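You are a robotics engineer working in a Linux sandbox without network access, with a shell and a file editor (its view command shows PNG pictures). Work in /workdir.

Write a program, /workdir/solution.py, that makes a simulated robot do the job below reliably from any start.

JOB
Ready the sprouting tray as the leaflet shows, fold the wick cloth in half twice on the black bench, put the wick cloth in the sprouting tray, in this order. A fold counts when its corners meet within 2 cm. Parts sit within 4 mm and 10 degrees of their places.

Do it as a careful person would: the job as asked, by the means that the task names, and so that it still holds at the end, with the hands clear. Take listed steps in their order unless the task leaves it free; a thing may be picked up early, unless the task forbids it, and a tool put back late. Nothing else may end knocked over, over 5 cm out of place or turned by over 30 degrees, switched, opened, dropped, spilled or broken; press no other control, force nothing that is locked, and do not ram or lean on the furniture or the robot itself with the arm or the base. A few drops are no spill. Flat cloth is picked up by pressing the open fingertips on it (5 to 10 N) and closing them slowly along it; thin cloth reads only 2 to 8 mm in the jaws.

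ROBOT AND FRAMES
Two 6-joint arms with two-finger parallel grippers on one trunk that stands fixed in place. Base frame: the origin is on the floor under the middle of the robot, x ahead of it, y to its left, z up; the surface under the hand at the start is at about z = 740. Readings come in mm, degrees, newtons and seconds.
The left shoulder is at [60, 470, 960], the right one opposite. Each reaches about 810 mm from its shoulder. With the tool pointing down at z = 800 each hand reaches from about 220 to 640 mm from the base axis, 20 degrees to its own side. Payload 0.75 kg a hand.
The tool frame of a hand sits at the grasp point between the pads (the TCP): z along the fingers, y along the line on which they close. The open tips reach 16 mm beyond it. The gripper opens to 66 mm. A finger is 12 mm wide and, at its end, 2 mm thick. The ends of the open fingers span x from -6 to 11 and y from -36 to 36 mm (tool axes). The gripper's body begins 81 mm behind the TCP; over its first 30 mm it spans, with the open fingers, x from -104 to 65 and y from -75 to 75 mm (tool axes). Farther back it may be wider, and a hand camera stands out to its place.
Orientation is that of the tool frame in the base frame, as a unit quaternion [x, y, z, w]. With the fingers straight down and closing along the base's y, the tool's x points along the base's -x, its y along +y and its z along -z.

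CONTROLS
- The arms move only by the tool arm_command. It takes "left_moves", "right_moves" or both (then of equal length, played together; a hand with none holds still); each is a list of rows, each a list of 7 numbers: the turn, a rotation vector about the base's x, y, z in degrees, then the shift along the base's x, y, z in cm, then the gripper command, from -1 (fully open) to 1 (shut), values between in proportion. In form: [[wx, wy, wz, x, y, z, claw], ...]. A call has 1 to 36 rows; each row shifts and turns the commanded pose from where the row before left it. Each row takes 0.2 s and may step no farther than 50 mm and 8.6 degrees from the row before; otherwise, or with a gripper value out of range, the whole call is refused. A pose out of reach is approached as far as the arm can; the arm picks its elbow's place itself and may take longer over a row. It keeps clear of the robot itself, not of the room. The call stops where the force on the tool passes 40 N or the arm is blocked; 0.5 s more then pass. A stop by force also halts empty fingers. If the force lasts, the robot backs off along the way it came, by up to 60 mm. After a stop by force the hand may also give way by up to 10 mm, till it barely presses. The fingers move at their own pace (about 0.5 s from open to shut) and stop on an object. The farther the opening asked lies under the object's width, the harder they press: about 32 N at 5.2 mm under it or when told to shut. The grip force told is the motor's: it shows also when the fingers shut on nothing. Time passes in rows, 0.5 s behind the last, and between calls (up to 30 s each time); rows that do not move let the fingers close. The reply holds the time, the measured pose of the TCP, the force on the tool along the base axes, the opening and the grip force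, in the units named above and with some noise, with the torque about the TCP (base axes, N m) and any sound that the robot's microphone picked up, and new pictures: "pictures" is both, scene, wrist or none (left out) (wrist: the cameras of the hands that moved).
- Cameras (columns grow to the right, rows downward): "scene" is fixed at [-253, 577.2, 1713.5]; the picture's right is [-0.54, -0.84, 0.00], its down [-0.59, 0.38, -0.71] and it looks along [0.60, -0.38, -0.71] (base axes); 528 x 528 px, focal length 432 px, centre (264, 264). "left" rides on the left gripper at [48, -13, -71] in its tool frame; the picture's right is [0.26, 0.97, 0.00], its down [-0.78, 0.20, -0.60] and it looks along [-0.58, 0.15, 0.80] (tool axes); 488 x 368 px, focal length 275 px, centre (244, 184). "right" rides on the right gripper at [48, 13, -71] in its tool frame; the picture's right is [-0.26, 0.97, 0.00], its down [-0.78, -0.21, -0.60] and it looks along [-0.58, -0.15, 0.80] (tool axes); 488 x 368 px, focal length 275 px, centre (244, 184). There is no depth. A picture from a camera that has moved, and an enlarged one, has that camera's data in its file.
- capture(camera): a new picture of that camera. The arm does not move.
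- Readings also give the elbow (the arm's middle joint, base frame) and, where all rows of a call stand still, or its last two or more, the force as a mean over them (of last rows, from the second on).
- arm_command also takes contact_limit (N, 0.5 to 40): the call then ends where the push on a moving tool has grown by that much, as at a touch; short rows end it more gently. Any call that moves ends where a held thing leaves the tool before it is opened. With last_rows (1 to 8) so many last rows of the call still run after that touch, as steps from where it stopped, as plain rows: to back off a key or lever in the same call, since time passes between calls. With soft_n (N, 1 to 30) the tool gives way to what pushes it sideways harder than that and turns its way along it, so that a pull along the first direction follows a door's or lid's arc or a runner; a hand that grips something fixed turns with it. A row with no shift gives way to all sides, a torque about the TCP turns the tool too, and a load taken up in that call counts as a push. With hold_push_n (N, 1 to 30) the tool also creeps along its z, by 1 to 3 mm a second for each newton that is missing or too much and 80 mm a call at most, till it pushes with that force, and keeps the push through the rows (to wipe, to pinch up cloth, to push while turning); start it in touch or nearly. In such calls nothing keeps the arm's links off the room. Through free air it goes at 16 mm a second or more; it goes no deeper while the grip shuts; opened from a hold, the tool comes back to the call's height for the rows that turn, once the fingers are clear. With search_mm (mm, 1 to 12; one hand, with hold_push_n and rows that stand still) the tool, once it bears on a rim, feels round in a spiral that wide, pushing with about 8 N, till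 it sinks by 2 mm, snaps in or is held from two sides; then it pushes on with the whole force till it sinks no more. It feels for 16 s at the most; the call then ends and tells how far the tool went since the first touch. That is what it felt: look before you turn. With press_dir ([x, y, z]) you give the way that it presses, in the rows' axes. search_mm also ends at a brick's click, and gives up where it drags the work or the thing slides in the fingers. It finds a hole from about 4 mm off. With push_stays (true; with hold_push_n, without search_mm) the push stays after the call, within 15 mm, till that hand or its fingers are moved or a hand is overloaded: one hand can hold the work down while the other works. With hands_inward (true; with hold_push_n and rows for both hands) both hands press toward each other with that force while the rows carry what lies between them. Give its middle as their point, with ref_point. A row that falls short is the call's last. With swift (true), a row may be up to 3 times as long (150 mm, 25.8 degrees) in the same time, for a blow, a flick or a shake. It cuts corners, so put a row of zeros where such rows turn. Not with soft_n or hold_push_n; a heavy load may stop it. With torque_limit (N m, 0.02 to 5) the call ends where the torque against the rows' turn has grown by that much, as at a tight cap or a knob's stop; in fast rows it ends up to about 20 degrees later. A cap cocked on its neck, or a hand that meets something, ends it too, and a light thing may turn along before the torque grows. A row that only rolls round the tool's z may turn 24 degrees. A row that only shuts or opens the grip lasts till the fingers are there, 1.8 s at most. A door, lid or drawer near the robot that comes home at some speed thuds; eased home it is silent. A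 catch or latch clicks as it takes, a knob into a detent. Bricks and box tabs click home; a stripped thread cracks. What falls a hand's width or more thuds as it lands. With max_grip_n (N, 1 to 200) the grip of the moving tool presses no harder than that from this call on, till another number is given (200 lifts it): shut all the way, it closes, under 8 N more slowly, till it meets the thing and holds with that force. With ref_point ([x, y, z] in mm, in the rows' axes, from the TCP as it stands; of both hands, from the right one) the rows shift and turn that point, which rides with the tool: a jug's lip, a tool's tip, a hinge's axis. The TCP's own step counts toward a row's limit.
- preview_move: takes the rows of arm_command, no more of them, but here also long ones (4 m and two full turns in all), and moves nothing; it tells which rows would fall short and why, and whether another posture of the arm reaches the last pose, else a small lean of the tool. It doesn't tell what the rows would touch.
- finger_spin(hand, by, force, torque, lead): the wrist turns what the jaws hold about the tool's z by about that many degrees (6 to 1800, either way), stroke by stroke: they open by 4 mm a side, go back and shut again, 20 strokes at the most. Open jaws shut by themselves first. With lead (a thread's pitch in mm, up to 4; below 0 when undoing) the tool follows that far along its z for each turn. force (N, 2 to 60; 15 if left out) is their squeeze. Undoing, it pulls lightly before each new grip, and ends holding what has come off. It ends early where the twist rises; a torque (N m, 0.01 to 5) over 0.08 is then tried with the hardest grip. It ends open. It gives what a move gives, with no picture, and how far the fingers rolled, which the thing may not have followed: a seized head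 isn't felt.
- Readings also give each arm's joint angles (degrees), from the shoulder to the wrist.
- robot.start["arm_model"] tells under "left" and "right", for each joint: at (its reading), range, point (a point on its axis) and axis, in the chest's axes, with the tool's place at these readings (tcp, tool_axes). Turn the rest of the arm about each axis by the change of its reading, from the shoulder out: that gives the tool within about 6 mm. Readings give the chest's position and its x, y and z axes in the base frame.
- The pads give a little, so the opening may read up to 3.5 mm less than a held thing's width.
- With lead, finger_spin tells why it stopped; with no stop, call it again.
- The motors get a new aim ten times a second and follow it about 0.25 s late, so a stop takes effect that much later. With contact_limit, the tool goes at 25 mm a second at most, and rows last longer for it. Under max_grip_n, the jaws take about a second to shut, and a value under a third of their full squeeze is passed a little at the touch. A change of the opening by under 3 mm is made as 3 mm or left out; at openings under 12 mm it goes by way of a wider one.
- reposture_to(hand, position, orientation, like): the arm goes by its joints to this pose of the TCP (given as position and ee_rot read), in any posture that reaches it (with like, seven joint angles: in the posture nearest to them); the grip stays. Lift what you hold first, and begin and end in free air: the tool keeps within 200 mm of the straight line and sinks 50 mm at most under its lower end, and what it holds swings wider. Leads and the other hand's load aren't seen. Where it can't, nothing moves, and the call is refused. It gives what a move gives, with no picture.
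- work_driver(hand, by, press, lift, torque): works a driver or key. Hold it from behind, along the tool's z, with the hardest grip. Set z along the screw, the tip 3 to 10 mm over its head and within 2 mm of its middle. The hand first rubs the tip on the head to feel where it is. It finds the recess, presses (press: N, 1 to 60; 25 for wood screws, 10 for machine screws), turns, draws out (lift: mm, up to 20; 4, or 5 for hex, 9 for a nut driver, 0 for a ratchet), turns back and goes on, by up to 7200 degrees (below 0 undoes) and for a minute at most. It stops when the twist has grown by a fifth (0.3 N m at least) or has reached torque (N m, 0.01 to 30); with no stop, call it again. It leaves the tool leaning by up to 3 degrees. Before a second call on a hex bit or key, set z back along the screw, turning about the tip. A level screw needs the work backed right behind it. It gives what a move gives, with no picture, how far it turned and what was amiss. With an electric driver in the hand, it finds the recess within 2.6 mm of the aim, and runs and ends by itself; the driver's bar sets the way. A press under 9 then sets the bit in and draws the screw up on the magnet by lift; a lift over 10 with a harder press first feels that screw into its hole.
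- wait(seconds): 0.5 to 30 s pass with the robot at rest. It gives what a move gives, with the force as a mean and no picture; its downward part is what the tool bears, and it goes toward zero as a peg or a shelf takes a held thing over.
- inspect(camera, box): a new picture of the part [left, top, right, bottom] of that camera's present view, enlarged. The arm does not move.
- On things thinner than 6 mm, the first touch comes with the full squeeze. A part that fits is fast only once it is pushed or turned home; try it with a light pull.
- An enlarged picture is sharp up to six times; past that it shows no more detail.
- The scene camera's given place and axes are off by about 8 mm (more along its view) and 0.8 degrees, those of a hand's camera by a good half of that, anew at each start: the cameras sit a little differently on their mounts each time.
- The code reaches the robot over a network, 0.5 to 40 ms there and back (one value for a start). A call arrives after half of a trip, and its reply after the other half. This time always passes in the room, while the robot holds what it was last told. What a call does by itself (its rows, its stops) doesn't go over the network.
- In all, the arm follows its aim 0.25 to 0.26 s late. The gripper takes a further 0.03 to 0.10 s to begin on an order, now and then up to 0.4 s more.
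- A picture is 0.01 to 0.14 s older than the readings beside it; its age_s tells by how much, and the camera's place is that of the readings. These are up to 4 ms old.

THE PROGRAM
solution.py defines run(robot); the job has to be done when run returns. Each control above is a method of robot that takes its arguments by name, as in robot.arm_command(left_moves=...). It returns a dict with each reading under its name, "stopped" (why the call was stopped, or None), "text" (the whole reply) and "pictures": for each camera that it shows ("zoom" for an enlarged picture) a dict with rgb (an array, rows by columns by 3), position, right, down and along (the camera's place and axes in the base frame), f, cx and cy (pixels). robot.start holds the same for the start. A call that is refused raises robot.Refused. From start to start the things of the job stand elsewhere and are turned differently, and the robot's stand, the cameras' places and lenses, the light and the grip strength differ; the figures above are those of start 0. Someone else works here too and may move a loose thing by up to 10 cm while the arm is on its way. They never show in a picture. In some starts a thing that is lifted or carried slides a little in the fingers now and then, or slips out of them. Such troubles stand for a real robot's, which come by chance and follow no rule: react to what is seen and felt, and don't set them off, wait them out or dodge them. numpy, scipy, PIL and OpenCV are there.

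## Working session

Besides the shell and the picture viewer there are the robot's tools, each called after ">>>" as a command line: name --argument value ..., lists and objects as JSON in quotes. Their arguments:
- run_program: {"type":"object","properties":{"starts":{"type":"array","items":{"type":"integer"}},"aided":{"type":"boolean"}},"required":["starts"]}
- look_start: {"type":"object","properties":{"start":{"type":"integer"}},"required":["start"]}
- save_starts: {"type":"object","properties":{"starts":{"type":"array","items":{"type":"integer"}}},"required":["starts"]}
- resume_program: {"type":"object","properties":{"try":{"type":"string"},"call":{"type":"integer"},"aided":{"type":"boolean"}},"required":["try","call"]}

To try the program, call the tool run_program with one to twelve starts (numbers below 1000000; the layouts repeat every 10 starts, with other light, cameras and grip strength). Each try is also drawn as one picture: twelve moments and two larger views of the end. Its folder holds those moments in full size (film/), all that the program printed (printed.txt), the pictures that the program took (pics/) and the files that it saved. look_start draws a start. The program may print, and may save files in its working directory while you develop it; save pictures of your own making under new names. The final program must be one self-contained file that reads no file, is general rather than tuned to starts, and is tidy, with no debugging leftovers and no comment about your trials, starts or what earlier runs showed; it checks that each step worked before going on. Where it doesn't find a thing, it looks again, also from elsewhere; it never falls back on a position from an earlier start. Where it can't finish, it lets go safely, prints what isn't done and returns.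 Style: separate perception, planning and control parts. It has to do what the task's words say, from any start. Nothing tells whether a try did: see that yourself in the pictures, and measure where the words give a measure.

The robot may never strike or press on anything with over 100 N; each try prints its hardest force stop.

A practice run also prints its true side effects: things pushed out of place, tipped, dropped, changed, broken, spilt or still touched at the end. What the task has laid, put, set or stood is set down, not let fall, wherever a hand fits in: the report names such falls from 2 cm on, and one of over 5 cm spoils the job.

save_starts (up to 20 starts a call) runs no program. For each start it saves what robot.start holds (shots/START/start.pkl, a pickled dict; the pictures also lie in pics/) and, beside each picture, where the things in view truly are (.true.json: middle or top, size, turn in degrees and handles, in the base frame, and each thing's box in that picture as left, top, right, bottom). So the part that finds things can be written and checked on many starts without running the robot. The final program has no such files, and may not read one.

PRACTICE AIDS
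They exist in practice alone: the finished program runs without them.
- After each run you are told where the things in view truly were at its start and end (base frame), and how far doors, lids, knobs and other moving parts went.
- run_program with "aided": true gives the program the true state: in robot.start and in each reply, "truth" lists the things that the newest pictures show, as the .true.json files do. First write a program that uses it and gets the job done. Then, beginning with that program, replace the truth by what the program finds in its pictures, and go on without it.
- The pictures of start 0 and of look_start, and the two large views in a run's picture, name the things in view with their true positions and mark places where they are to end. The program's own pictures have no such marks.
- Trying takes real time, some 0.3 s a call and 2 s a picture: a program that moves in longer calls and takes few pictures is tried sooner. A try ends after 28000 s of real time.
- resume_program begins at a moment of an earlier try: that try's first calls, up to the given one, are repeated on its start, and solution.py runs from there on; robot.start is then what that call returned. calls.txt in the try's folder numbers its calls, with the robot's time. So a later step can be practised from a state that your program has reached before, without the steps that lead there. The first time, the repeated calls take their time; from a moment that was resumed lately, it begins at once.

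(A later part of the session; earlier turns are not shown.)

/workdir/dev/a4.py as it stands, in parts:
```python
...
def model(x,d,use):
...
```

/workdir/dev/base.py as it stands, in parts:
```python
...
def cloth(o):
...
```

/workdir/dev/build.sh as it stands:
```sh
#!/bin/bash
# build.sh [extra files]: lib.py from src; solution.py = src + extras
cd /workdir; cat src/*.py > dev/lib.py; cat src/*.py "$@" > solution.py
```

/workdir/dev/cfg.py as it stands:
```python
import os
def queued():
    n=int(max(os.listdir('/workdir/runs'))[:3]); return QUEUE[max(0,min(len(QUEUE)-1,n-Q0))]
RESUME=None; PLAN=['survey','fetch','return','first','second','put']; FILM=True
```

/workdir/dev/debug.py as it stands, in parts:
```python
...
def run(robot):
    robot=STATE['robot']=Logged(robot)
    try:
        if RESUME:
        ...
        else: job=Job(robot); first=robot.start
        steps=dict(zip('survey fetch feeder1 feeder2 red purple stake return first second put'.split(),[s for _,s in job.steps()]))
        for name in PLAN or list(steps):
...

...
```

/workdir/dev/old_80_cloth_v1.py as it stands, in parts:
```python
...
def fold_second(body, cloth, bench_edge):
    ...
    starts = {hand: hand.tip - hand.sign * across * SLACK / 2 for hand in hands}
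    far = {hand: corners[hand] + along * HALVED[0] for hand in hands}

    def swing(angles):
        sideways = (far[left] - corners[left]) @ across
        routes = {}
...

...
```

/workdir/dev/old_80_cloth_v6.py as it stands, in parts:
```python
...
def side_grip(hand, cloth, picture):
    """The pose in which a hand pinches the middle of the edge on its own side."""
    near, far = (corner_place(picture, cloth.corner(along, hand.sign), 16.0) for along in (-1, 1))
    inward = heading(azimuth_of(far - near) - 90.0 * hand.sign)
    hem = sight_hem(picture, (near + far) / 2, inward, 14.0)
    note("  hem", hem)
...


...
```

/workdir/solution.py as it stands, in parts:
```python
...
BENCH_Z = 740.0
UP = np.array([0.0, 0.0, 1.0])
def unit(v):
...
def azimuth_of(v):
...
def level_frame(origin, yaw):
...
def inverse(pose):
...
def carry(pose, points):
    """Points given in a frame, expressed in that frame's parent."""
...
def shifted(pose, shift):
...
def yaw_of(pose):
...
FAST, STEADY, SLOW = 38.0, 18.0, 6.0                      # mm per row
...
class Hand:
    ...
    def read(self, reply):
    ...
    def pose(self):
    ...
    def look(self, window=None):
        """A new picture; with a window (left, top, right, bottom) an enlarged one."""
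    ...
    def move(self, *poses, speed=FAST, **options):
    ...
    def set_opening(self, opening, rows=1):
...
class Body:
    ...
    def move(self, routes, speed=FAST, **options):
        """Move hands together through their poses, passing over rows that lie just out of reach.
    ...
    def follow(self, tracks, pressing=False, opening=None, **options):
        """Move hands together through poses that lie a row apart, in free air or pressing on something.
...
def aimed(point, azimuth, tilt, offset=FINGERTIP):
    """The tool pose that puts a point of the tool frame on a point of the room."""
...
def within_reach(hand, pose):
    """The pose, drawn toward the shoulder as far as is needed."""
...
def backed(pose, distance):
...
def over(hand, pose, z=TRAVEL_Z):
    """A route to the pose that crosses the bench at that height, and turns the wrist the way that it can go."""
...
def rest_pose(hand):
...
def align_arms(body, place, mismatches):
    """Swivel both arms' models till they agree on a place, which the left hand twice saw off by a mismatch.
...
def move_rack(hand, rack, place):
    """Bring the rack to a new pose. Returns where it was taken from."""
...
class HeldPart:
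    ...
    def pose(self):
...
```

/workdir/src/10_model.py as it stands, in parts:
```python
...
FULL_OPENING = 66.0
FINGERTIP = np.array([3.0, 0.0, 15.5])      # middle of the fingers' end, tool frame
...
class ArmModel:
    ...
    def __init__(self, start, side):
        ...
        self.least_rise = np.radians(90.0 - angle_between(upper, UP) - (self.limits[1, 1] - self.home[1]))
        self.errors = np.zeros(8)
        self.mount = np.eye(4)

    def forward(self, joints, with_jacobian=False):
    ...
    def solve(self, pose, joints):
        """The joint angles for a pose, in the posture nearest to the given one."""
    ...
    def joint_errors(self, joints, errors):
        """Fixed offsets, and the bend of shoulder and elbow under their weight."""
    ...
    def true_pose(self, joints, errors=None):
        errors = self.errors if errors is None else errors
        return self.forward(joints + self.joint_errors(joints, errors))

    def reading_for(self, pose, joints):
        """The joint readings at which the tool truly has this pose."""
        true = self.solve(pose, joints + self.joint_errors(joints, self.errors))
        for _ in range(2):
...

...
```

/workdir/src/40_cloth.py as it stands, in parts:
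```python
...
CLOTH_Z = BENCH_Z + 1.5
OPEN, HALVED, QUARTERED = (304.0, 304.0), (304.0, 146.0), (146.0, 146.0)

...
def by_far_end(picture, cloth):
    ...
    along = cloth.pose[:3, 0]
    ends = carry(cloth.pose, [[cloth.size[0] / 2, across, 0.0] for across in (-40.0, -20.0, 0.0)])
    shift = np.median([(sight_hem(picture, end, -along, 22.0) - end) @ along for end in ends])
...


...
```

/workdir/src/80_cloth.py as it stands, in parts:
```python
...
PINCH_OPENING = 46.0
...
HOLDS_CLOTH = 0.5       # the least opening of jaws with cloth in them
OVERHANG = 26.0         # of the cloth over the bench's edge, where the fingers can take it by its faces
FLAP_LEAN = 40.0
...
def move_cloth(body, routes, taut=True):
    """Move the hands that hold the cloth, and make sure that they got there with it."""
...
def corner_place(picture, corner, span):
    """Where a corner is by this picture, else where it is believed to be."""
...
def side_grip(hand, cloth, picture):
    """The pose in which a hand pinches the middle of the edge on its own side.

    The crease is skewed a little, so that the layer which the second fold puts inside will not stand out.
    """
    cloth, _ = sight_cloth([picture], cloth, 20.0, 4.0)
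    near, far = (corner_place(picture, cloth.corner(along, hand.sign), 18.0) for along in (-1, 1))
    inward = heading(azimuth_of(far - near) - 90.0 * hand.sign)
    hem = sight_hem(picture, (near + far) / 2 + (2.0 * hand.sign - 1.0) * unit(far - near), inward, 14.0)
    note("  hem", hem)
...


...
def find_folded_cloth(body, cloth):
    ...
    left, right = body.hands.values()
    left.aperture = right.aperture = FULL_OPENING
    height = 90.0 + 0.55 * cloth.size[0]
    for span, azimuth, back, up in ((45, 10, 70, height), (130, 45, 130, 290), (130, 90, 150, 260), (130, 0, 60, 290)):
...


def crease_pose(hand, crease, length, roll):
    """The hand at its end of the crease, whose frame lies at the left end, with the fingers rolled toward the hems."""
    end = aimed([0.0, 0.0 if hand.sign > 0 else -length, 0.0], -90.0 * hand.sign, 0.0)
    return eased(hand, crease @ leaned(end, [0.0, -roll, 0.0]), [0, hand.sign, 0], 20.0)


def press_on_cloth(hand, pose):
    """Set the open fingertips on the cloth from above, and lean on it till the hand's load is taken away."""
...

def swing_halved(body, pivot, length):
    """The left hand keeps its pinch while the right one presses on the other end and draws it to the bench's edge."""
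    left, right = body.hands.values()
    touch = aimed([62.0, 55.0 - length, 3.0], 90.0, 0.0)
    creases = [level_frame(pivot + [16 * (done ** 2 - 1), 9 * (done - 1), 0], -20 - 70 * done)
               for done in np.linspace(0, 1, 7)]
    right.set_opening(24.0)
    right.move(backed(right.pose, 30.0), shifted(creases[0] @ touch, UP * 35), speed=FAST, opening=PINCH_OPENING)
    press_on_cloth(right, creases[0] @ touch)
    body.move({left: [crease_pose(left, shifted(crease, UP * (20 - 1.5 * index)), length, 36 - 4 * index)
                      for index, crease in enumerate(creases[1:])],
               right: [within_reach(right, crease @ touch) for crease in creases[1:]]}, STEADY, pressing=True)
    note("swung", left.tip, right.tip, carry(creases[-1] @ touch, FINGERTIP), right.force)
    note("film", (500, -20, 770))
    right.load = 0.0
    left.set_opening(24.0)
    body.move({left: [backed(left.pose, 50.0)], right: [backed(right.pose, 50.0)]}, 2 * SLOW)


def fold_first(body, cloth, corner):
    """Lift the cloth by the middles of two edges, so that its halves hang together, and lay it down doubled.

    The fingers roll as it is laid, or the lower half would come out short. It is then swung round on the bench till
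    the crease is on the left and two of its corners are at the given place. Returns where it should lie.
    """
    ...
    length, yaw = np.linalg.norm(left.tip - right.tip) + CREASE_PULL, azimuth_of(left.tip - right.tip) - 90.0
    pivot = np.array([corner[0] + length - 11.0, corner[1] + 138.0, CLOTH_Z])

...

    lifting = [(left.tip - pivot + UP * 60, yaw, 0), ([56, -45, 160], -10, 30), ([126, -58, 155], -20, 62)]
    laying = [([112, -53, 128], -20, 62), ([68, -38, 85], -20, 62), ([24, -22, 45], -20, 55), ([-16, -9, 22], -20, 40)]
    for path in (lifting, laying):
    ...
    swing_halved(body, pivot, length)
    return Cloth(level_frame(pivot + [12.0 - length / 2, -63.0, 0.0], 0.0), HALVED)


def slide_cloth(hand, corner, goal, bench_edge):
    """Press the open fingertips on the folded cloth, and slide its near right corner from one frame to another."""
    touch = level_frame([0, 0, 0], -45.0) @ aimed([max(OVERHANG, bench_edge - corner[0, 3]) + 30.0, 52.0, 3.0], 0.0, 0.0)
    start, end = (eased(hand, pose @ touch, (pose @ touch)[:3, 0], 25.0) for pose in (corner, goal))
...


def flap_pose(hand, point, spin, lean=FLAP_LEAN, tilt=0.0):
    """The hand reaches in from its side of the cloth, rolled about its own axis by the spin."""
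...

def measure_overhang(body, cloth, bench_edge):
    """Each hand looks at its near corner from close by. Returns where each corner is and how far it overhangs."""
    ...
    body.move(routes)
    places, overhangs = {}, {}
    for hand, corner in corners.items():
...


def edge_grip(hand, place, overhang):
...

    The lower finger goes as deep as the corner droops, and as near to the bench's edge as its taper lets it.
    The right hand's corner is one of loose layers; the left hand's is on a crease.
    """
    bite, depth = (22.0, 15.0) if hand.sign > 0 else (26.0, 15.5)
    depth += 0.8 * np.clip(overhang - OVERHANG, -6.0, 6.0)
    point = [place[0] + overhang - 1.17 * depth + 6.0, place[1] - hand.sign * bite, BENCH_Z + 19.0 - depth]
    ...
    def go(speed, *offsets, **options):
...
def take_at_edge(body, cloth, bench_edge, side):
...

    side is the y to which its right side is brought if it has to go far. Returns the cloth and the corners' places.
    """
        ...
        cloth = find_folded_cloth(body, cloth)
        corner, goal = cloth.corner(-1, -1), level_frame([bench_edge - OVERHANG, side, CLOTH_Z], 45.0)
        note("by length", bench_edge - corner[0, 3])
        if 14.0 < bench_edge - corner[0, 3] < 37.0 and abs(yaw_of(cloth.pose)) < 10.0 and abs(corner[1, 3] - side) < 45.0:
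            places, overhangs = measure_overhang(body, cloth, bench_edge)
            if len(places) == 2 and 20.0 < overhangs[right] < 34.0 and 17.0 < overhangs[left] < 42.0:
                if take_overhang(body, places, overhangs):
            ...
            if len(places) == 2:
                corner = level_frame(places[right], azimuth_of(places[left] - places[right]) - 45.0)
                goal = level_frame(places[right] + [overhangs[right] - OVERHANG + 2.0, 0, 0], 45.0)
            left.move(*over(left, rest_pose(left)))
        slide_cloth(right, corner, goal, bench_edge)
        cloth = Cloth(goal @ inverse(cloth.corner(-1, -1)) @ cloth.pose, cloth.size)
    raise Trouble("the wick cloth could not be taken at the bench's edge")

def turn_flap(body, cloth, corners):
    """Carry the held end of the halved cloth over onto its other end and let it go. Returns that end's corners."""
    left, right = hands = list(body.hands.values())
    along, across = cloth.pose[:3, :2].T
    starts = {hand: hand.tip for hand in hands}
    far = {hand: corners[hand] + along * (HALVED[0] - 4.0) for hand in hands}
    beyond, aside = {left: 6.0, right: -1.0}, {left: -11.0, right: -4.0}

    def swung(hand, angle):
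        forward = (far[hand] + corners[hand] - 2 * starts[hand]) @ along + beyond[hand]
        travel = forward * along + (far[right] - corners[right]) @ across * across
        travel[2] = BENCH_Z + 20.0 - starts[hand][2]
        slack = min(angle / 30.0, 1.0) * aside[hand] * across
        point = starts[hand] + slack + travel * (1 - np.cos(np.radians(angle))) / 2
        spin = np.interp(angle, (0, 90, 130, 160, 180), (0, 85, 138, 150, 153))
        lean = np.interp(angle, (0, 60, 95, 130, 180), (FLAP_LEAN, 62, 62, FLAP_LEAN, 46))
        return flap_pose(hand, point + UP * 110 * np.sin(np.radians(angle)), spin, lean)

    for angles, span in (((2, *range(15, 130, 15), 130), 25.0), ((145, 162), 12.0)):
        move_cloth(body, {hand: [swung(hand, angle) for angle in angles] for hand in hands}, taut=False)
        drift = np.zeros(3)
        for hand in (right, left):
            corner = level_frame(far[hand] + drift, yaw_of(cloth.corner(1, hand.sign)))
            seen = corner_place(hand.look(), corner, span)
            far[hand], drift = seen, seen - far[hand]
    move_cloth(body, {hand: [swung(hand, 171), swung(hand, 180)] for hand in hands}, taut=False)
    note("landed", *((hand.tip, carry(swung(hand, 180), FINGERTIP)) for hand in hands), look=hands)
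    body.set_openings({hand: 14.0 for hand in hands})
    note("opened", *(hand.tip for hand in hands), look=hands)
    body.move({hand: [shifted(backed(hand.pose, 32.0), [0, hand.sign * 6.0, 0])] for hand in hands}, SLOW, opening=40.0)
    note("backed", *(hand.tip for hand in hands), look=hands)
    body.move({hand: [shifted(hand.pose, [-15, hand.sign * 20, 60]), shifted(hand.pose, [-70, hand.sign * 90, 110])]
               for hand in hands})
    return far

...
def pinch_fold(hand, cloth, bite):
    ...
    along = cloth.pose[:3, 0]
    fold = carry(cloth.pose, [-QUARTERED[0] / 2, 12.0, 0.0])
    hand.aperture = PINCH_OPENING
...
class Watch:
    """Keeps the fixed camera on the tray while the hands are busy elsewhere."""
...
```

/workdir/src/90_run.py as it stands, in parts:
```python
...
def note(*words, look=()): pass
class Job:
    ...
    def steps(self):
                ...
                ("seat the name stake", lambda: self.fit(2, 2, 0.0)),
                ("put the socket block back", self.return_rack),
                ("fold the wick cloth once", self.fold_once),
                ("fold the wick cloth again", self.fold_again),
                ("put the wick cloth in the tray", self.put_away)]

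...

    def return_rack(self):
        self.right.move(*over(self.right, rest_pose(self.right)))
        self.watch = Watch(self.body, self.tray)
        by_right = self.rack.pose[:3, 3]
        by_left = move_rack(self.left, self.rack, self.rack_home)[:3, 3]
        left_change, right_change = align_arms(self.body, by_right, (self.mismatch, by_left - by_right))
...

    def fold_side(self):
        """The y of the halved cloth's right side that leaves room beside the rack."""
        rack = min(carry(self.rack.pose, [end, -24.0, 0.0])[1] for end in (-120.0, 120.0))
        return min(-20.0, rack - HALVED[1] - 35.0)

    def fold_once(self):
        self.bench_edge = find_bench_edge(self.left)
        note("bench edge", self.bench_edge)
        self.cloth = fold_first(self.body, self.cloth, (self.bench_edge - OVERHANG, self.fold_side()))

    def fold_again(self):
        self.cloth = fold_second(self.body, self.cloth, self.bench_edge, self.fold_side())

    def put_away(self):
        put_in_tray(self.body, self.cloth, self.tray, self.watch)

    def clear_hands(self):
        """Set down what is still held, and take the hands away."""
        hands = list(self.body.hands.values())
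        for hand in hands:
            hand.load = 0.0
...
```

```bash
cd /workdir && cp src/80_cloth.py dev/old_80_cloth_v8.py && cp src/90_run.py dev/old_90_run_v8.py && python3 - <<'E'
def sub(path, old, new):
    s=open(path).read(); assert s.count(old)==1,(path,old[:60],s.count(old)); open(path,'w').write(s.replace(old,new))
m='src/10_model.py'
sub(m,'''        self.errors = np.zeros(8)
''','''        self.errors = np.zeros(8)
        self.rise = 0.0         # what a touch has shown the hand to be higher still, in the posture at hand
''')
sub(m,'return self.forward(joints + self.joint_errors(joints, errors))','return shifted(self.forward(joints + self.joint_errors(joints, errors)), UP * self.rise)')
sub(m,'true = self.solve(pose, joints + self.joint_errors(joints, self.errors))','true = self.solve(shifted(pose, -UP * self.rise), joints + self.joint_errors(joints, self.errors))')
c='src/40_cloth.py'
sub(c,'(304.0, 304.0), (304.0, 146.0)','(304.0, 304.0), (300.0, 146.0)')
sub(c,'for across in (-40.0, -20.0, 0.0)','for across in (25.0, 35.0, 45.0)')
p='src/80_cloth.py'
sub(p,'''    """The pose in which a hand pinches the middle of the edge on its own side.

    The crease is skewed a little, so that the layer which the second fold puts inside will not stand out.
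    """
''','''    """The pose in which a hand pinches the middle of the edge on its own side."""
''')
sub(p,'(near + far) / 2 + (2.0 * hand.sign - 1.0) * unit(far - near), inward','(near + far) / 2, inward')
sub(p,'whose frame lies at the left end','whose frame lies at the right end')
sub(p,'[0.0, 0.0 if hand.sign > 0 else -length, 0.0]','[0.0, length * (hand.sign > 0), 0.0]')
s=open(p).read()
a=s.index('def swing_halved'); b=s.index('def fold_first')
s=s[:a]+'''def swing_halved(body, pivot, length):
    """The right hand keeps its pinch while the left one presses on the other end and draws it to the bench's edge."""
    left, right = body.hands.values()
    touch = aimed([62.0, length - 55.0, 3.0], -90.0, 0.0)
    creases = [level_frame(pivot + [16 * (done ** 2 - 1), 9 * (1 - done), 0], 20 + 70 * done)
               for done in np.linspace(0, 1, 7)]
    left.set_opening(24.0)
    left.move(backed(left.pose, 30.0), shifted(creases[0] @ touch, UP * 35), speed=FAST, opening=PINCH_OPENING)
    press_on_cloth(left, creases[0] @ touch)
    body.move({left: [within_reach(left, crease @ touch) for crease in creases[1:]],
               right: [crease_pose(right, shifted(crease, UP * (20 - 1.5 * index)), length, 36 - 4 * index)
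                       for index, crease in enumerate(creases[1:])]}, STEADY, pressing=True)
    note("swung", right.tip, left.tip, carry(creases[-1] @ touch, FINGERTIP), left.force)
    note("film", (500, -20, 770))
    left.load = 0.0
    right.set_opening(24.0)
    body.move({left: [backed(left.pose, 50.0)], right: [backed(right.pose, 50.0)]}, 2 * SLOW)


'''+s[b:]
open(p,'w').write(s)
sub(p,'the crease is on the left and','the crease is on the right and')
sub(p,'[corner[0] + length - 11.0, corner[1] + 138.0, CLOTH_Z]','[corner[0] + length - 5.0, corner[1] - 138.0, CLOTH_Z]')
sub(p,'[(left.tip - pivot + UP * 60, yaw, 0), ([56, -45, 160], -10, 30), ([126, -58, 155], -20, 62)]','[(right.tip - pivot + UP * 60, yaw, 0), ([50, 45, 160], 10, 30), ([120, 58, 155], 20, 62)]')
sub(p,'[([112, -53, 128], -20, 62), ([68, -38, 85], -20, 62), ([24, -22, 45], -20, 55), ([-16, -9, 22], -20, 40)]','[([106, 53, 128], 20, 62), ([62, 38, 85], 20, 62), ([18, 22, 45], 20, 55), ([-22, 9, 22], 20, 40)]')
sub(p,'[16 * (done ** 2 - 1), 9 * (1 - done), 0]','[22 * (done ** 2 - 1), 9 * (1 - done), 0]')
sub(p,'[12.0 - length / 2, -63.0, 0.0]','[12.0 - length / 2, 63.0, 0.0]')
sub(p,'slide its near right corner','slide its near left corner')
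sub(p,'level_frame([0, 0, 0], -45.0) @ aimed([max(OVERHANG, bench_edge - corner[0, 3]) + 30.0, 52.0, 3.0], 0.0, 0.0)','level_frame([0, 0, 0], 45.0) @ aimed([max(OVERHANG, bench_edge - corner[0, 3]) + 30.0, -52.0, 3.0], 0.0, 0.0)')
s=open(p).read()
a=s.index('def measure_overhang'); b=s.index('    places, overhangs = {}, {}')
s=s[:a]+'''def feel_bench(body, poses):
    """Each leaning hand touches the bench under its pose with its lower fingertip, which shows how high it truly is."""
    def clearance(hand, pose):
        return min(carry(pose, FINGERTIP + [0.0, sign * (hand.aperture / 2 + 1.5), 0.0])[2] for sign in (1, -1)) - BENCH_Z

    body.move({hand: [shifted(pose, -UP * (clearance(hand, pose) + 5.0))] for hand, pose in poses.items()}, SLOW,
              pressing=True)
    for hand in poses:
        hand.load = -5.0
    note("  touch", *((clearance(hand, hand.pose), hand.force[2]) for hand in poses))
    body.follow({hand: [hand.pose] * 2 for hand in poses}, pressing=True)
    note("  touch", *((clearance(hand, hand.pose), hand.force[2]) for hand in poses))
    for hand in poses:
        hand.load = 0.0
        hand.model.rise -= clearance(hand, hand.pose)


def measure_overhang(body, cloth, bench_edge):
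    """Each hand looks at its near corner from close by. Returns where each corner is and how far it overhangs."""
    corners = {hand: cloth.corner(-1, hand.sign) for hand in body.hands.values()}
    routes = {}
    for hand, corner in corners.items():
        hand.aperture = 52.0
        beside = [bench_edge + 24.0, corner[1, 3] + hand.sign * 20.0, BENCH_Z + 38.0]
        routes[hand] = over(hand, flap_pose(hand, beside, 0.0), 850.0)
        routes[hand][1] = shifted(routes[hand][1], [0, hand.sign * 110.0, 0])
    body.move(routes)
    feel_bench(body, {hand: route[-1] for hand, route in routes.items()})
    body.move({hand: [shifted(hand.pose, UP * 15), flap_pose(hand, corner[:3, 3] + [16.0, hand.sign * 30.0, 48.0], 0.0)]
               for hand, corner in corners.items()}, STEADY)
'''+s[b:]
open(p,'w').write(s)
sub(p,'''    The right hand's corner is one of loose layers; the left hand's is on a crease.''','''    The left hand's corner is one of loose layers; the right hand's is on a crease.''')
sub(p,'(22.0, 15.0) if hand.sign > 0 else (26.0, 15.5)','(26.0, 17.0) if hand.sign > 0 else (22.0, 16.0)')
sub(p,'side is the y to which its right side','side is the y to which its left side')
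sub(p,'cloth.corner(-1, -1), level_frame([bench_edge - OVERHANG, side, CLOTH_Z], 45.0)','cloth.corner(-1, 1), level_frame([bench_edge - OVERHANG, side, CLOTH_Z], -45.0)')
sub(p,'20.0 < overhangs[right] < 34.0 and 17.0 < overhangs[left] < 42.0','20.0 < overhangs[left] < 34.0 and 17.0 < overhangs[right] < 42.0')
sub(p,'''level_frame(places[right], azimuth_of(places[left] - places[right]) - 45.0)
                goal = level_frame(places[right] + [overhangs[right] - OVERHANG + 2.0, 0, 0], 45.0)''','''level_frame(places[left], azimuth_of(places[right] - places[left]) + 45.0)
                goal = level_frame(places[left] + [overhangs[left] - OVERHANG + 2.0, 0, 0], -45.0)''')
sub(p,'inverse(cloth.corner(-1, -1))','inverse(cloth.corner(-1, 1))')
sub(p,'along * (HALVED[0] - 4.0)','along * HALVED[0]')
sub(p,'{left: 6.0, right: -1.0}, {left: -11.0, right: -4.0}','{left: 6.0, right: 9.0}, {left: 4.0, right: 11.0}')
sub(p,'(far[right] - corners[right]) @ across','(far[left] - corners[left]) @ across')
sub(p,'for hand in (right, left):','for hand in hands:')
sub(p,'''[shifted(hand.pose, [-15, hand.sign * 20, 60]), shifted(hand.pose, [-70, hand.sign * 90, 110])]
               for hand in hands})
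''','''[shifted(hand.pose, [-15, 0, 70]), shifted(hand.pose, [-70, hand.sign * 90, 120])]
               for hand in hands})
''')
sub(p,'[-QUARTERED[0] / 2, 12.0, 0.0]','[-QUARTERED[0] / 2, -12.0, 0.0]')
sub(p,'''    left.aperture = right.aperture = FULL_OPENING
''','''    for hand in (left, right):
        hand.aperture, hand.model.rise = FULL_OPENING, 0.0
''')
r='src/90_run.py'
sub(r,'''                ("put the socket block back", self.return_rack),
''','''                ("make room for folding", self.park_rack),
''')
sub(r,'''self.put_away)]''','''self.put_away),
                ("put the socket block back", self.return_rack)]''')
s=open(r).read()
a=s.index('    def return_rack'); b=s.index('    def fold_once')
s=s[:a]+'''    def fold_side(self):
        """The y of the halved cloth's left side that leaves the right hand room beside the tray's parts."""
        feeder = (self.tray.pose @ self.tray.sockets[0].seat)[1, 3]
        return float(np.clip(feeder + 190.0 + HALVED[1], 45.0, 90.0))

    def park_rack(self):
        self.right.move(*over(self.right, rest_pose(self.right)))
        self.watch = Watch(self.body, self.tray)
        by_right = self.rack.pose[:3, 3]
        by_left = move_rack(self.left, self.rack, level_frame([520.0, self.fold_side() + 265.0, BENCH_Z], 0.0))[:3, 3]
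        left_change, right_change = align_arms(self.body, by_right, (self.mismatch, by_left - by_right))
        self.rack.pose, self.rack_home = left_change @ self.rack.pose, left_change @ self.rack_home
        self.tray.pose = right_change @ self.tray.pose

'''+s[b:]
open(r,'w').write(s)
sub(r,'''    def clear_hands(self):''','''    def return_rack(self):
        self.right.move(*over(self.right, rest_pose(self.right)))
        move_rack(self.left, self.rack, self.rack_home)

    def clear_hands(self):''')
sub('dev/debug.py',"stake return first second put'","stake park first second put return'")
E
sed -i "s/^RESUME=.*/RESUME=None; PLAN=['survey','fetch','park','first','second','put']; FILM=True/" dev/cfg.py
dev/build.sh dev/debug.py dev/cfg.py; python3 dev/undef.py solution.py
```

```text
undefined {'QUEUE', 'Q0'}
unused ['run', 'truth', 'run', 'queued', 'queued']
```

>>> run_program --starts '[8]' --aided true

```text
start 8: the program ran to its end; ended at 221 s after 151 calls; force stops 0; side effects: none; picture: runs/093_start8/film.png
truly, at the start (base frame, mm): sprouting tray middle [460.0, -405.0, 753.0], turned -78.0 degrees; drip feeder middle [722.0, 267.0, 789.0], turned -78.0 degrees; dial thermometer middle [534.0, 227.0, 769.0], turned -78.0 degrees; name stake middle [628.0, 247.0, 774.0], turned -78.0 degrees; moisture meter middle [581.0, 237.0, 769.0], turned -78.0 degrees; drip feeder middle [675.0, 257.0, 789.0], turned -78.0 degrees; wick cloth middle [486.0, -56.0, 740.0], its own corners [[325.0, 97.0, 741.0], [333.0, -206.0, 741.0], [637.0, -203.0, 741.0], [629.0, 99.0, 741.0]], 100% lying open; black bench top [615.0, -95.0, 740.0], turned -90.0 degrees; sprouting tray top [439.0, -410.0, 744.0], turned -78.0 degrees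; leaflet middle [765.0, -194.0, 873.0], turned -92.0 degrees
truly, at the end (base frame, mm): sprouting tray middle [460.0, -405.0, 753.0], turned -78.0 degrees; drip feeder middle [612.0, 318.0, 789.0], turned -89.0 degrees; dial thermometer middle [420.0, 316.0, 769.0], turned -89.0 degrees; name stake middle [516.0, 317.0, 774.0], turned -89.0 degrees; moisture meter middle [468.0, 316.0, 769.0], turned -89.0 degrees; drip feeder middle [564.0, 318.0, 789.0], turned -89.0 degrees; wick cloth middle [409.0, -408.0, 748.0], its own corners [[326.0, -343.0, 747.0], [336.0, -347.0, 745.0], [336.0, -346.0, 745.0], [333.0, -335.0, 747.0]], 26% lying open; black bench top [615.0, -95.0, 740.0], turned -90.0 degrees; sprouting tray top [439.0, -410.0, 744.0], turned -78.0 degrees; socket block middle [516.0, 317.0, 753.0], turned -89.0 degrees
```

```bash
cd /workdir && cat > dev/nt.sh <<'E'
#!/bin/bash
# nt.sh [from-pattern]: notes of the newest run
cd /workdir; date; r=${R:-$(ls runs | tail -1)}; echo "--- $r"; sed -n "/${1:-.}/,\$p" runs/$r/notes.txt | grep -v "== [a-c,e-z]" | cut -c1-${W:-150} | sed 's/array//g; s/np.float64//g' | grep -v "rack \|locate"; cat runs/$r/printed.txt; ls runs/$r/pics | grep png | sed 's/.png//' | tail -${P:-60} | tr '\n' ' '
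E
chmod +x dev/nt.sh; dev/nt.sh
```

```text
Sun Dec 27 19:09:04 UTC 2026
--- 093_start8
[2 4s]    TRUE [[325,97,741],[333,-206,741],[637,-203,741],[629,99,741]] top 742 open 1.00 spread 433
[19 23s] calibrated left 6 [ 0.  -0.8  0.7  2.2 -1.7  1.   0.6 -0.3] 2.54 [629.  238.8 740. ]
[19 23s] calibrated right 6 [-0.  -0.2  0.4  1.1 -0.2 -2.8  0.3 -0.3] 3.56 [ 566.1 -378.8  740. ]
[20 23s] == done survey {'left': ([ 0. , -0.8,  0.7,  2.2, -1.7,  1. ,  0.6, -0.3]), 'right': ([-0. , -0.2,  0.4,  1.1, -0.2, -2.8,  0.3, -0
[35 48s]    TRUE [[324,96,741],[333,-205,741],[637,-202,741],[628,100,741]] top 742 open 1.00 spread 432
[39 56s] == done fetch 
[41 59s] new green 62672.00
[57 84s]    TRUE [[324,96,741],[333,-204,741],[637,-202,741],[628,100,741]] top 742 open 1.00 spread 432
[57 84s] aligned [ 1.1 -6.1 -2.3] [ 1.9 -6.  -1.5] [ 0.4 -0.6]
[58 84s] == done park 
[60 88s] bench edge 271.00
[63 92s] cloth [485.6 -59.3 741.5] 1.00 1.00
[63 92s]   corner [329.2  92.7 741.5] [326.4  96.  741.5]
[63 92s]   corner [633.2  92.7 741.5] [630.9  97.7 741.5]
[63 92s]   hem [478.7  91.6 741.5]
[63 92s]   corner [ 336.2 -219.3  741.5] [ 333.4 -206.8  741.5]
[63 92s]   corner [ 640.  -208.7  741.5] [ 637.5 -205.4  741.5]
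[63 92s]   hem [ 485.5 -212.3  741.5]
[66 96s] in place 1.00
[69 100s] down [ 0.5 -1.1  2.9] [-0.7  1.   0.7]
[71 109s] pinched (([ 0.5,  0.5, -2.3]), 2.4) (([-1.,  1., -2.]), 4.6)
[72 115s] moved [ 2.1 -2.9 -0.9  0.9  0.  -1.3] [ 1.4  2.1 -9.9 -0.4  0.6  1. ]
[73 115s]    TRUE [[546,260,759],[653,-23,751],[665,-25,762],[562,259,772]] top 902 open 0.13 spread 309
[74 119s] moved [ 1.4 -1.5  3.7  0.2 -0.8 -0.8] [-2.9  0.8 -4.3 -0.1  0.5  0.9]
[75 119s]    TRUE [[525,252,741],[630,-31,741],[630,-37,741],[525,247,742]] top 777 open 0.51 spread 307
[79 126s] pressed [-0.8  0.3 -3.4 -0.1  0.2  0.3] [ 2.9 -2.8 11.9]
[80 132s] swung [532.1 -95.7 747.4] [300.4 -26.  741.3] [295.  -31.  744.5] [-4.6 11.6 12.2]
[81 132s]    TRUE [[237,43,723],[535,38,741],[540,37,741],[240,41,731]] top 760 open 0.52 spread 303
[84 135s]    TRUE [[237,43,723],[535,38,741],[540,38,741],[240,41,731]] top 756 open 0.52 spread 303
[84 135s] == done first 
[86 142s] folded [390.2 -32.8 741.5] -2.32 1.00
[86 142s]   far end -0.97
[86 142s] by length 28.67
[88 148s]   touch ((0.4032567763537145), (15.6)) ((-0.009502972936843435), (25.1))
[89 149s]   touch ((0.04565731135267015), (7.0)) ((-0.18678915126361062), (14.7))
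[91 151s]   overhang left [236.   46.1 741.5] 267.00 [285.   41.9 741.5] 31.00
[92 151s]   overhang right [ 243.7 -108.5  741.5] 266.50 [284.5 -98.6 741.5] 22.82
[93 151s]    text: left hand would fall short: row 1 (row 1: the arm would meet the robot's body; short by 20.0 mm and 1.0 degrees; no clear posture r
[94 151s]    text: left hand would fall short: row 1 (row 1: the arm would meet the robot's body; short by 15.0 mm and 1.0 degrees; no clear posture r
[95 151s]    text: left hand would fall short: row 1 (row 1: the arm would meet the robot's body; short by 10.0 mm and 1.0 degrees; no clear posture r
[96 151s]   lean 42.00 -6.00
[97 151s]    text: right hand would fall short: row 1 (row 1: the arm would meet the robot's body; short by 8.0 mm and 1.0 degrees; no clear posture r
[98 151s]   lean 42.00 0.00
[101 156s]    TRUE [[236,38,723],[535,39,741],[540,38,741],[240,41,730]] top 756 open 0.52 spread 304
[102 156s] at [-10.7   1.   -1.2] [-7.7 -1.2 -2.2]
[104 158s]    TRUE [[232,38,739],[535,38,741],[540,38,741],[238,40,742]] top 756 open 0.52 spread 308
[105 158s] half [-9.9 10.7 -0.1] [-5.4 -9.7 -0.2]
[107 159s]    TRUE [[236,29,740],[534,39,741],[539,38,741],[239,35,744]] top 756 open 0.51 spread 303
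[108 159s] in [-5.6  3.6 -0.9] [-5.3 -5.1 -2.3]
[110 160s]    TRUE [[236,25,743],[533,39,741],[538,38,741],[238,31,751]] top 759 open 0.51 spread 302
[111 160s] closed (([242.7,  19.2, 736.6]), 1.9) (([251.3, -81.1, 742.7]), 1.9)
[113 171s] moved [-6.5 -6.9 -5.8  2.2  0.1 -1. ] [-4.8  6.5 -5.4 -2.3  0.8  1. ]
[114 171s]    TRUE [[478,10,843],[528,41,741],[532,42,742],[475,20,849]] top 857 open 0.27 spread 63
[114 171s]   corner [535.8  29.7 741.5] [534.1  39.7 741.5]
[115 171s]   corner [ 541.8 -100.8  741.5] [ 549.5 -111.   741.5]
[116 173s] moved [-3.5 -2.9  0.9  0.   0.1  0.3] [-6.   6.3 -1.3 -0.6  0.2  0.5]
[117 173s]    TRUE [[526,24,803],[528,41,741],[532,42,742],[521,34,808]] top 812 open 0.26 spread 19
[117 173s]   corner [534.1  39.7 741.5] None
[118 173s]    TRUE [[527,24,803],[528,41,741],[532,42,742],[521,34,808]] top 812 open 0.26 spread 19
[118 173s]   corner [ 549.5 -111.   741.5] None
[119 174s] moved [-0.9 -2.1  0.4  0.1  0.   0.3] [-2.5  3.9  1.3  0.2  0.1 -0. ]
[120 174s]    TRUE [[536,25,769],[528,41,741],[532,42,742],[531,35,774]] top 780 open 0.27 spread 18
[121 174s] landed (([531. ,  19.3, 760.4]), ([531.8,  21.4, 760. ])) (([550.7, -68.5, 761.3]), ([553.2, -72.4, 760. ]))
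[123 175s]    TRUE [[549,37,761],[528,41,741],[532,42,742],[544,45,765]] top 775 open 0.28 spread 21
[124 175s] opened [541.3  31.2 758.7] [565.6 -87.4 759.3]
[126 178s]    TRUE [[550,44,742],[528,41,741],[532,42,741],[552,50,741]] top 775 open 0.28 spread 26
[127 178s] backed [537.   56.  779.2] [ 561.2 -112.   780.5]
[129 180s] == done second 
[131 187s] folded [483.  -35.5 741.5] 10.97 0.92
[132 187s] new green 0.00
[132 187s] laid [123.1 358.9] -1.25
[134 191s] in place 0.83
[134 191s]   fold [406.4 -62.5 741.5]
[137 195s] down [1.  0.  0.3]
[139 202s] pinched (([ 3.1, -0.7, -2.4]), 7.9)
[140 202s]    TRUE [[536,42,742],[515,35,741],[519,37,741],[539,43,741]] top 768 open 0.27 spread 25
[140 202s] held [409.6 -63.1 741.1]
[142 211s] moved [0.5 1.4 4.6 0.4 1.7 0.2]
[143 211s]    TRUE [[305,-142,742],[313,-156,740],[313,-153,741],[310,-136,741]] top 824 open 0.22 spread 20
[143 211s] gate [ 392.  -252.1  806.7]
[144 211s] new green 0.00
[145 215s] moved [-5.6  3.2 -0.1  0.4  0.8  0.2]
[149 220s]    TRUE [[326,-343,747],[336,-347,745],[336,-346,745],[333,-335,747]] top 780 open 0.26 spread 12
[149 220s] folded [ 416.3 -410.8  741.5] 94.95 1.00
[150 220s] new green 0.00
[150 220s] laid [-21.5   6.2] 82.73
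[151 220s] == done put 
008_right 011_left 012_right 014_left 015_right 018_left 019_right 021_left 022_right 023_zoom 026_left 028_left 043_left 047_right 048_zoom 050_scene 052_left 055_left 070_left 071_zoom 073_left 076_left 077_right 079_left 080_right 090_zoom 092_zoom 100_zoom 103_zoom 106_right 112_left 113_right 122_left 123_right 125_left 126_right 128_left 129_right 132_left 133_right 137_left 138_right 140_left 141_right 143_left 144_right 146_left 147_right 149_left 150_right 153_zoom 155_right 156_scene 158_right 165_right 168_right 169_scene 174_right 175_scene 176_zoom 
```

```bash
cd /workdir && cd runs/093_start8/pics && python3 /workdir/dev/mont.py a 4 0.95 106_right.png 112_left.png 122_left.png 132_left.png 113_right.png 133_right.png 137_left.png 138_right.png 140_left.png 141_right.png 143_left.png 144_right.png 149_left.png 150_right.png 155_right.png 174_right.png
```

```text
(no output)
```

View /workdir/view/a.png

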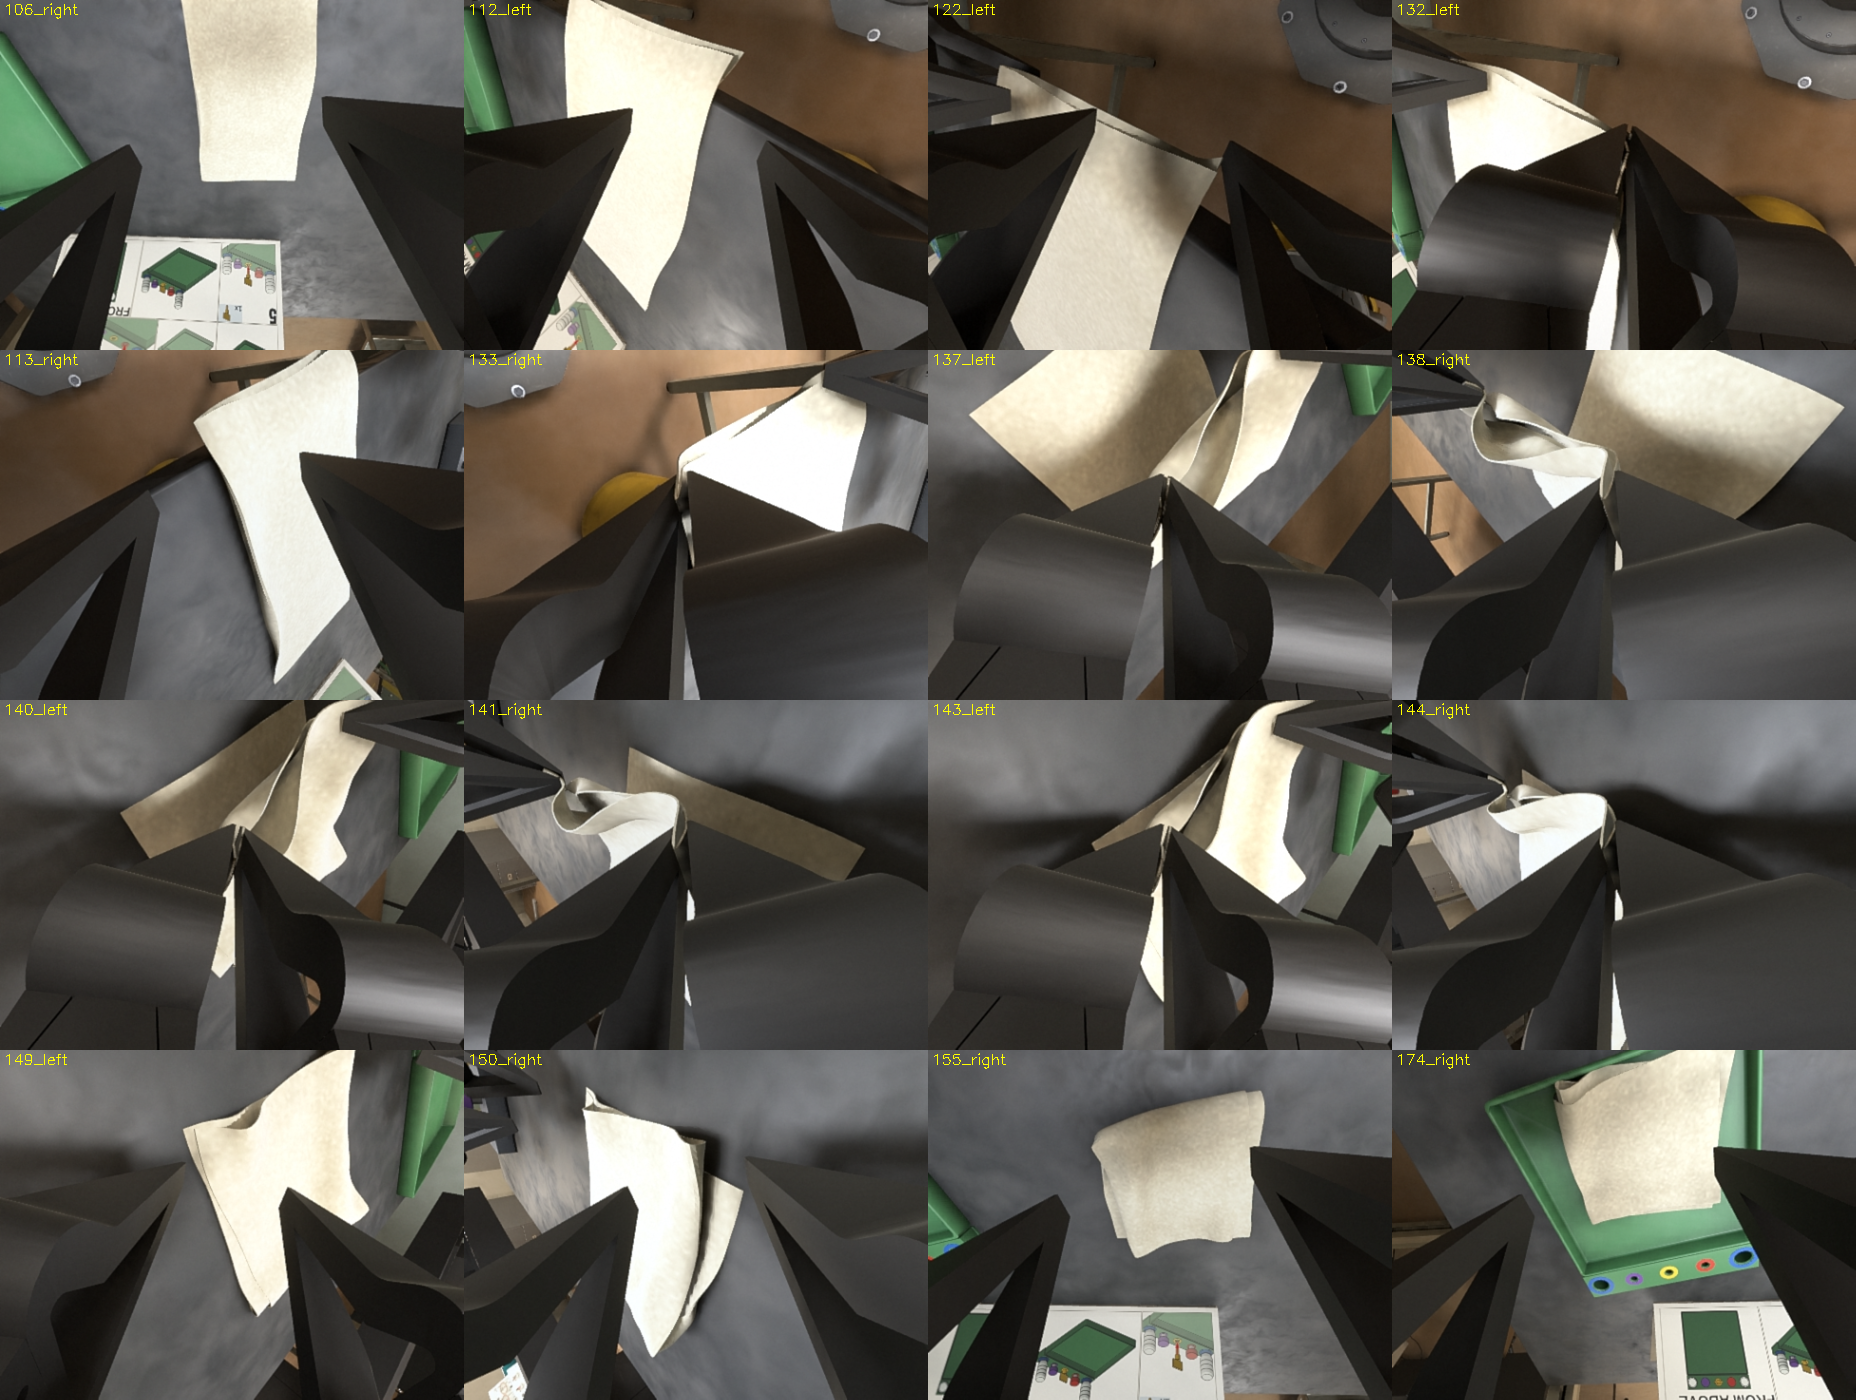

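```bash
cd /workdir && cat > dev/ed.py <<'E'
def sub(path, old, new):
    path='/workdir/src/'+path if '/' not in path else path
    s=open(path).read(); assert s.count(old)==1,(path,old[:60],s.count(old)); open(path,'w').write(s.replace(old,new))
def between(path,a,b,new):
    path='/workdir/src/'+path
    s=open(path).read(); i=s.index(a); j=s.index(b,i); open(path,'w').write(s[:i]+new+s[j:])
E
cd dev && python3 - <<'E'
from ed import *
p='80_cloth.py'
sub(p,'OVERHANG = 26.0 ','OVERHANG = 24.0 ')
sub(p,'20 + 70 * done','20 + 67 * done')
sub(p,'corner[0] + length - 5.0, corner[1] - 138.0','corner[0] + length - 7.0, corner[1] - 145.0')
sub(p,'[12.0 - length / 2, 63.0, 0.0], 0.0)','[12.0 - length / 2, 68.0, 0.0], -3.0)')
sub(p,'(26.0, 17.0) if hand.sign > 0 else (22.0, 16.0)','(26.0, 15.5) if hand.sign > 0 else (22.0, 14.5)')
sub(p,'depth += 0.8 * np.clip(overhang - OVERHANG, -6.0, 6.0)','depth += np.clip(overhang - OVERHANG, -4.0, 7.0)')
sub(p,'20.0 < overhangs[left] < 34.0 and 17.0 < overhangs[right] < 42.0','18.0 < overhangs[left] < 31.0 and 15.0 < overhangs[right] < 38.0')
sub(p,'14.0 < bench_edge - corner[0, 3] < 37.0','12.0 < bench_edge - corner[0, 3] < 34.0')
sub(p,'[overhangs[left] - OVERHANG + 2.0, 0, 0]','[overhangs[left] - OVERHANG, 0, 0]')
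sub(p,'side, CLOTH_Z], -45.0)','side, CLOTH_Z], -47.0)')
between(p,'def turn_flap','    note("landed"','''def turn_flap(body, cloth, corners):
    """Carry the held end of the halved cloth over onto its other end and let it go. Returns that end's corners.

    The flap is laid a little long, because it creeps back when the cloth is drawn into the tray.
    """
    left, right = hands = list(body.hands.values())
    along, across = cloth.pose[:3, :2].T
    starts = {hand: hand.tip for hand in hands}
    far = {hand: corners[hand] + along * HALVED[0] for hand in hands}
    beyond, aside = {left: 2.0, right: 5.0}, {left: 4.0, right: 12.0}

    def swung(hand, angle):
        forward = (far[hand] + corners[hand] - 2 * starts[hand]) @ along + beyond[hand]
        travel = forward * along + (far[hand] - corners[hand]) @ across * across
        travel[2] = BENCH_Z + 23.0 - starts[hand][2]
        slack = min(angle / 30.0, 1.0) * aside[hand] * across
        point = starts[hand] + slack + travel * (1 - np.cos(np.radians(angle))) / 2
        spin = np.interp(angle, (0, 90, 130, 160, 180), (0, 85, 138, 150, 153))
        lean = np.interp(angle, (0, 60, 95, 130, 180), (FLAP_LEAN, 62, 62, FLAP_LEAN, 46))
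        return flap_pose(hand, point + UP * 110 * np.sin(np.radians(angle)), spin, lean)

    move_cloth(body, {hand: [swung(hand, angle) for angle in (2, *range(15, 130, 15), 130)] for hand in hands})
    drift = np.zeros(3)
    for hand in hands:
        corner = level_frame(far[hand] + drift, yaw_of(cloth.corner(1, hand.sign)))
        seen = corner_place(hand.look(), corner, 25.0)
        far[hand], drift = seen, seen - far[hand]
    move_cloth(body, {hand: [swung(hand, angle) for angle in (145, 162, 171, 180)] for hand in hands})
''')
sub('90_run.py','self.fold_side() + 265.0','self.fold_side() + 255.0')
E
cd ..; dev/build.sh dev/debug.py dev/cfg.py; python3 dev/undef.py solution.py
```

```text
undefined {'Q0', 'QUEUE'}
unused ['run', 'truth', 'run', 'queued', 'queued']
```

>>> run_program --starts '[16]' --aided true

```text
start 16: the program ran to its end; ended at 221 s after 147 calls; force stops 0; side effects: none; picture: runs/094_start16/film.png
truly, at the start (base frame, mm): sprouting tray middle [531.0, -383.0, 753.0], turned -79.0 degrees; drip feeder middle [660.0, 251.0, 789.0], turned -82.0 degrees; dial thermometer middle [470.0, 225.0, 769.0], turned -82.0 degrees; name stake middle [565.0, 238.0, 774.0], turned -82.0 degrees; moisture meter middle [518.0, 232.0, 769.0], turned -82.0 degrees; drip feeder middle [613.0, 244.0, 789.0], turned -82.0 degrees; wick cloth middle [486.0, -6.0, 740.0], its own corners [[325.0, 147.0, 741.0], [333.0, -156.0, 741.0], [637.0, -153.0, 741.0], [629.0, 149.0, 741.0]], 100% lying open; black bench top [615.0, -45.0, 740.0], turned -90.0 degrees; sprouting tray top [510.0, -387.0, 744.0], turned -79.0 degrees
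truly, at the end (base frame, mm): sprouting tray middle [531.0, -383.0, 753.0], turned -79.0 degrees; drip feeder middle [620.0, 321.0, 789.0], turned -89.0 degrees; dial thermometer middle [428.0, 319.0, 769.0], turned -89.0 degrees; name stake middle [524.0, 320.0, 774.0], turned -89.0 degrees; drip feeder middle [572.0, 321.0, 789.0], turned -89.0 degrees; wick cloth middle [484.0, -391.0, 748.0], its own corners [[400.0, -325.0, 747.0], [418.0, -331.0, 745.0], [417.0, -323.0, 746.0], [404.0, -322.0, 747.0]], 27% lying open; black bench top [615.0, -45.0, 740.0], turned -90.0 degrees; sprouting tray top [510.0, -387.0, 744.0], turned -79.0 degrees; socket block middle [524.0, 320.0, 753.0], turned -89.0 degrees
```

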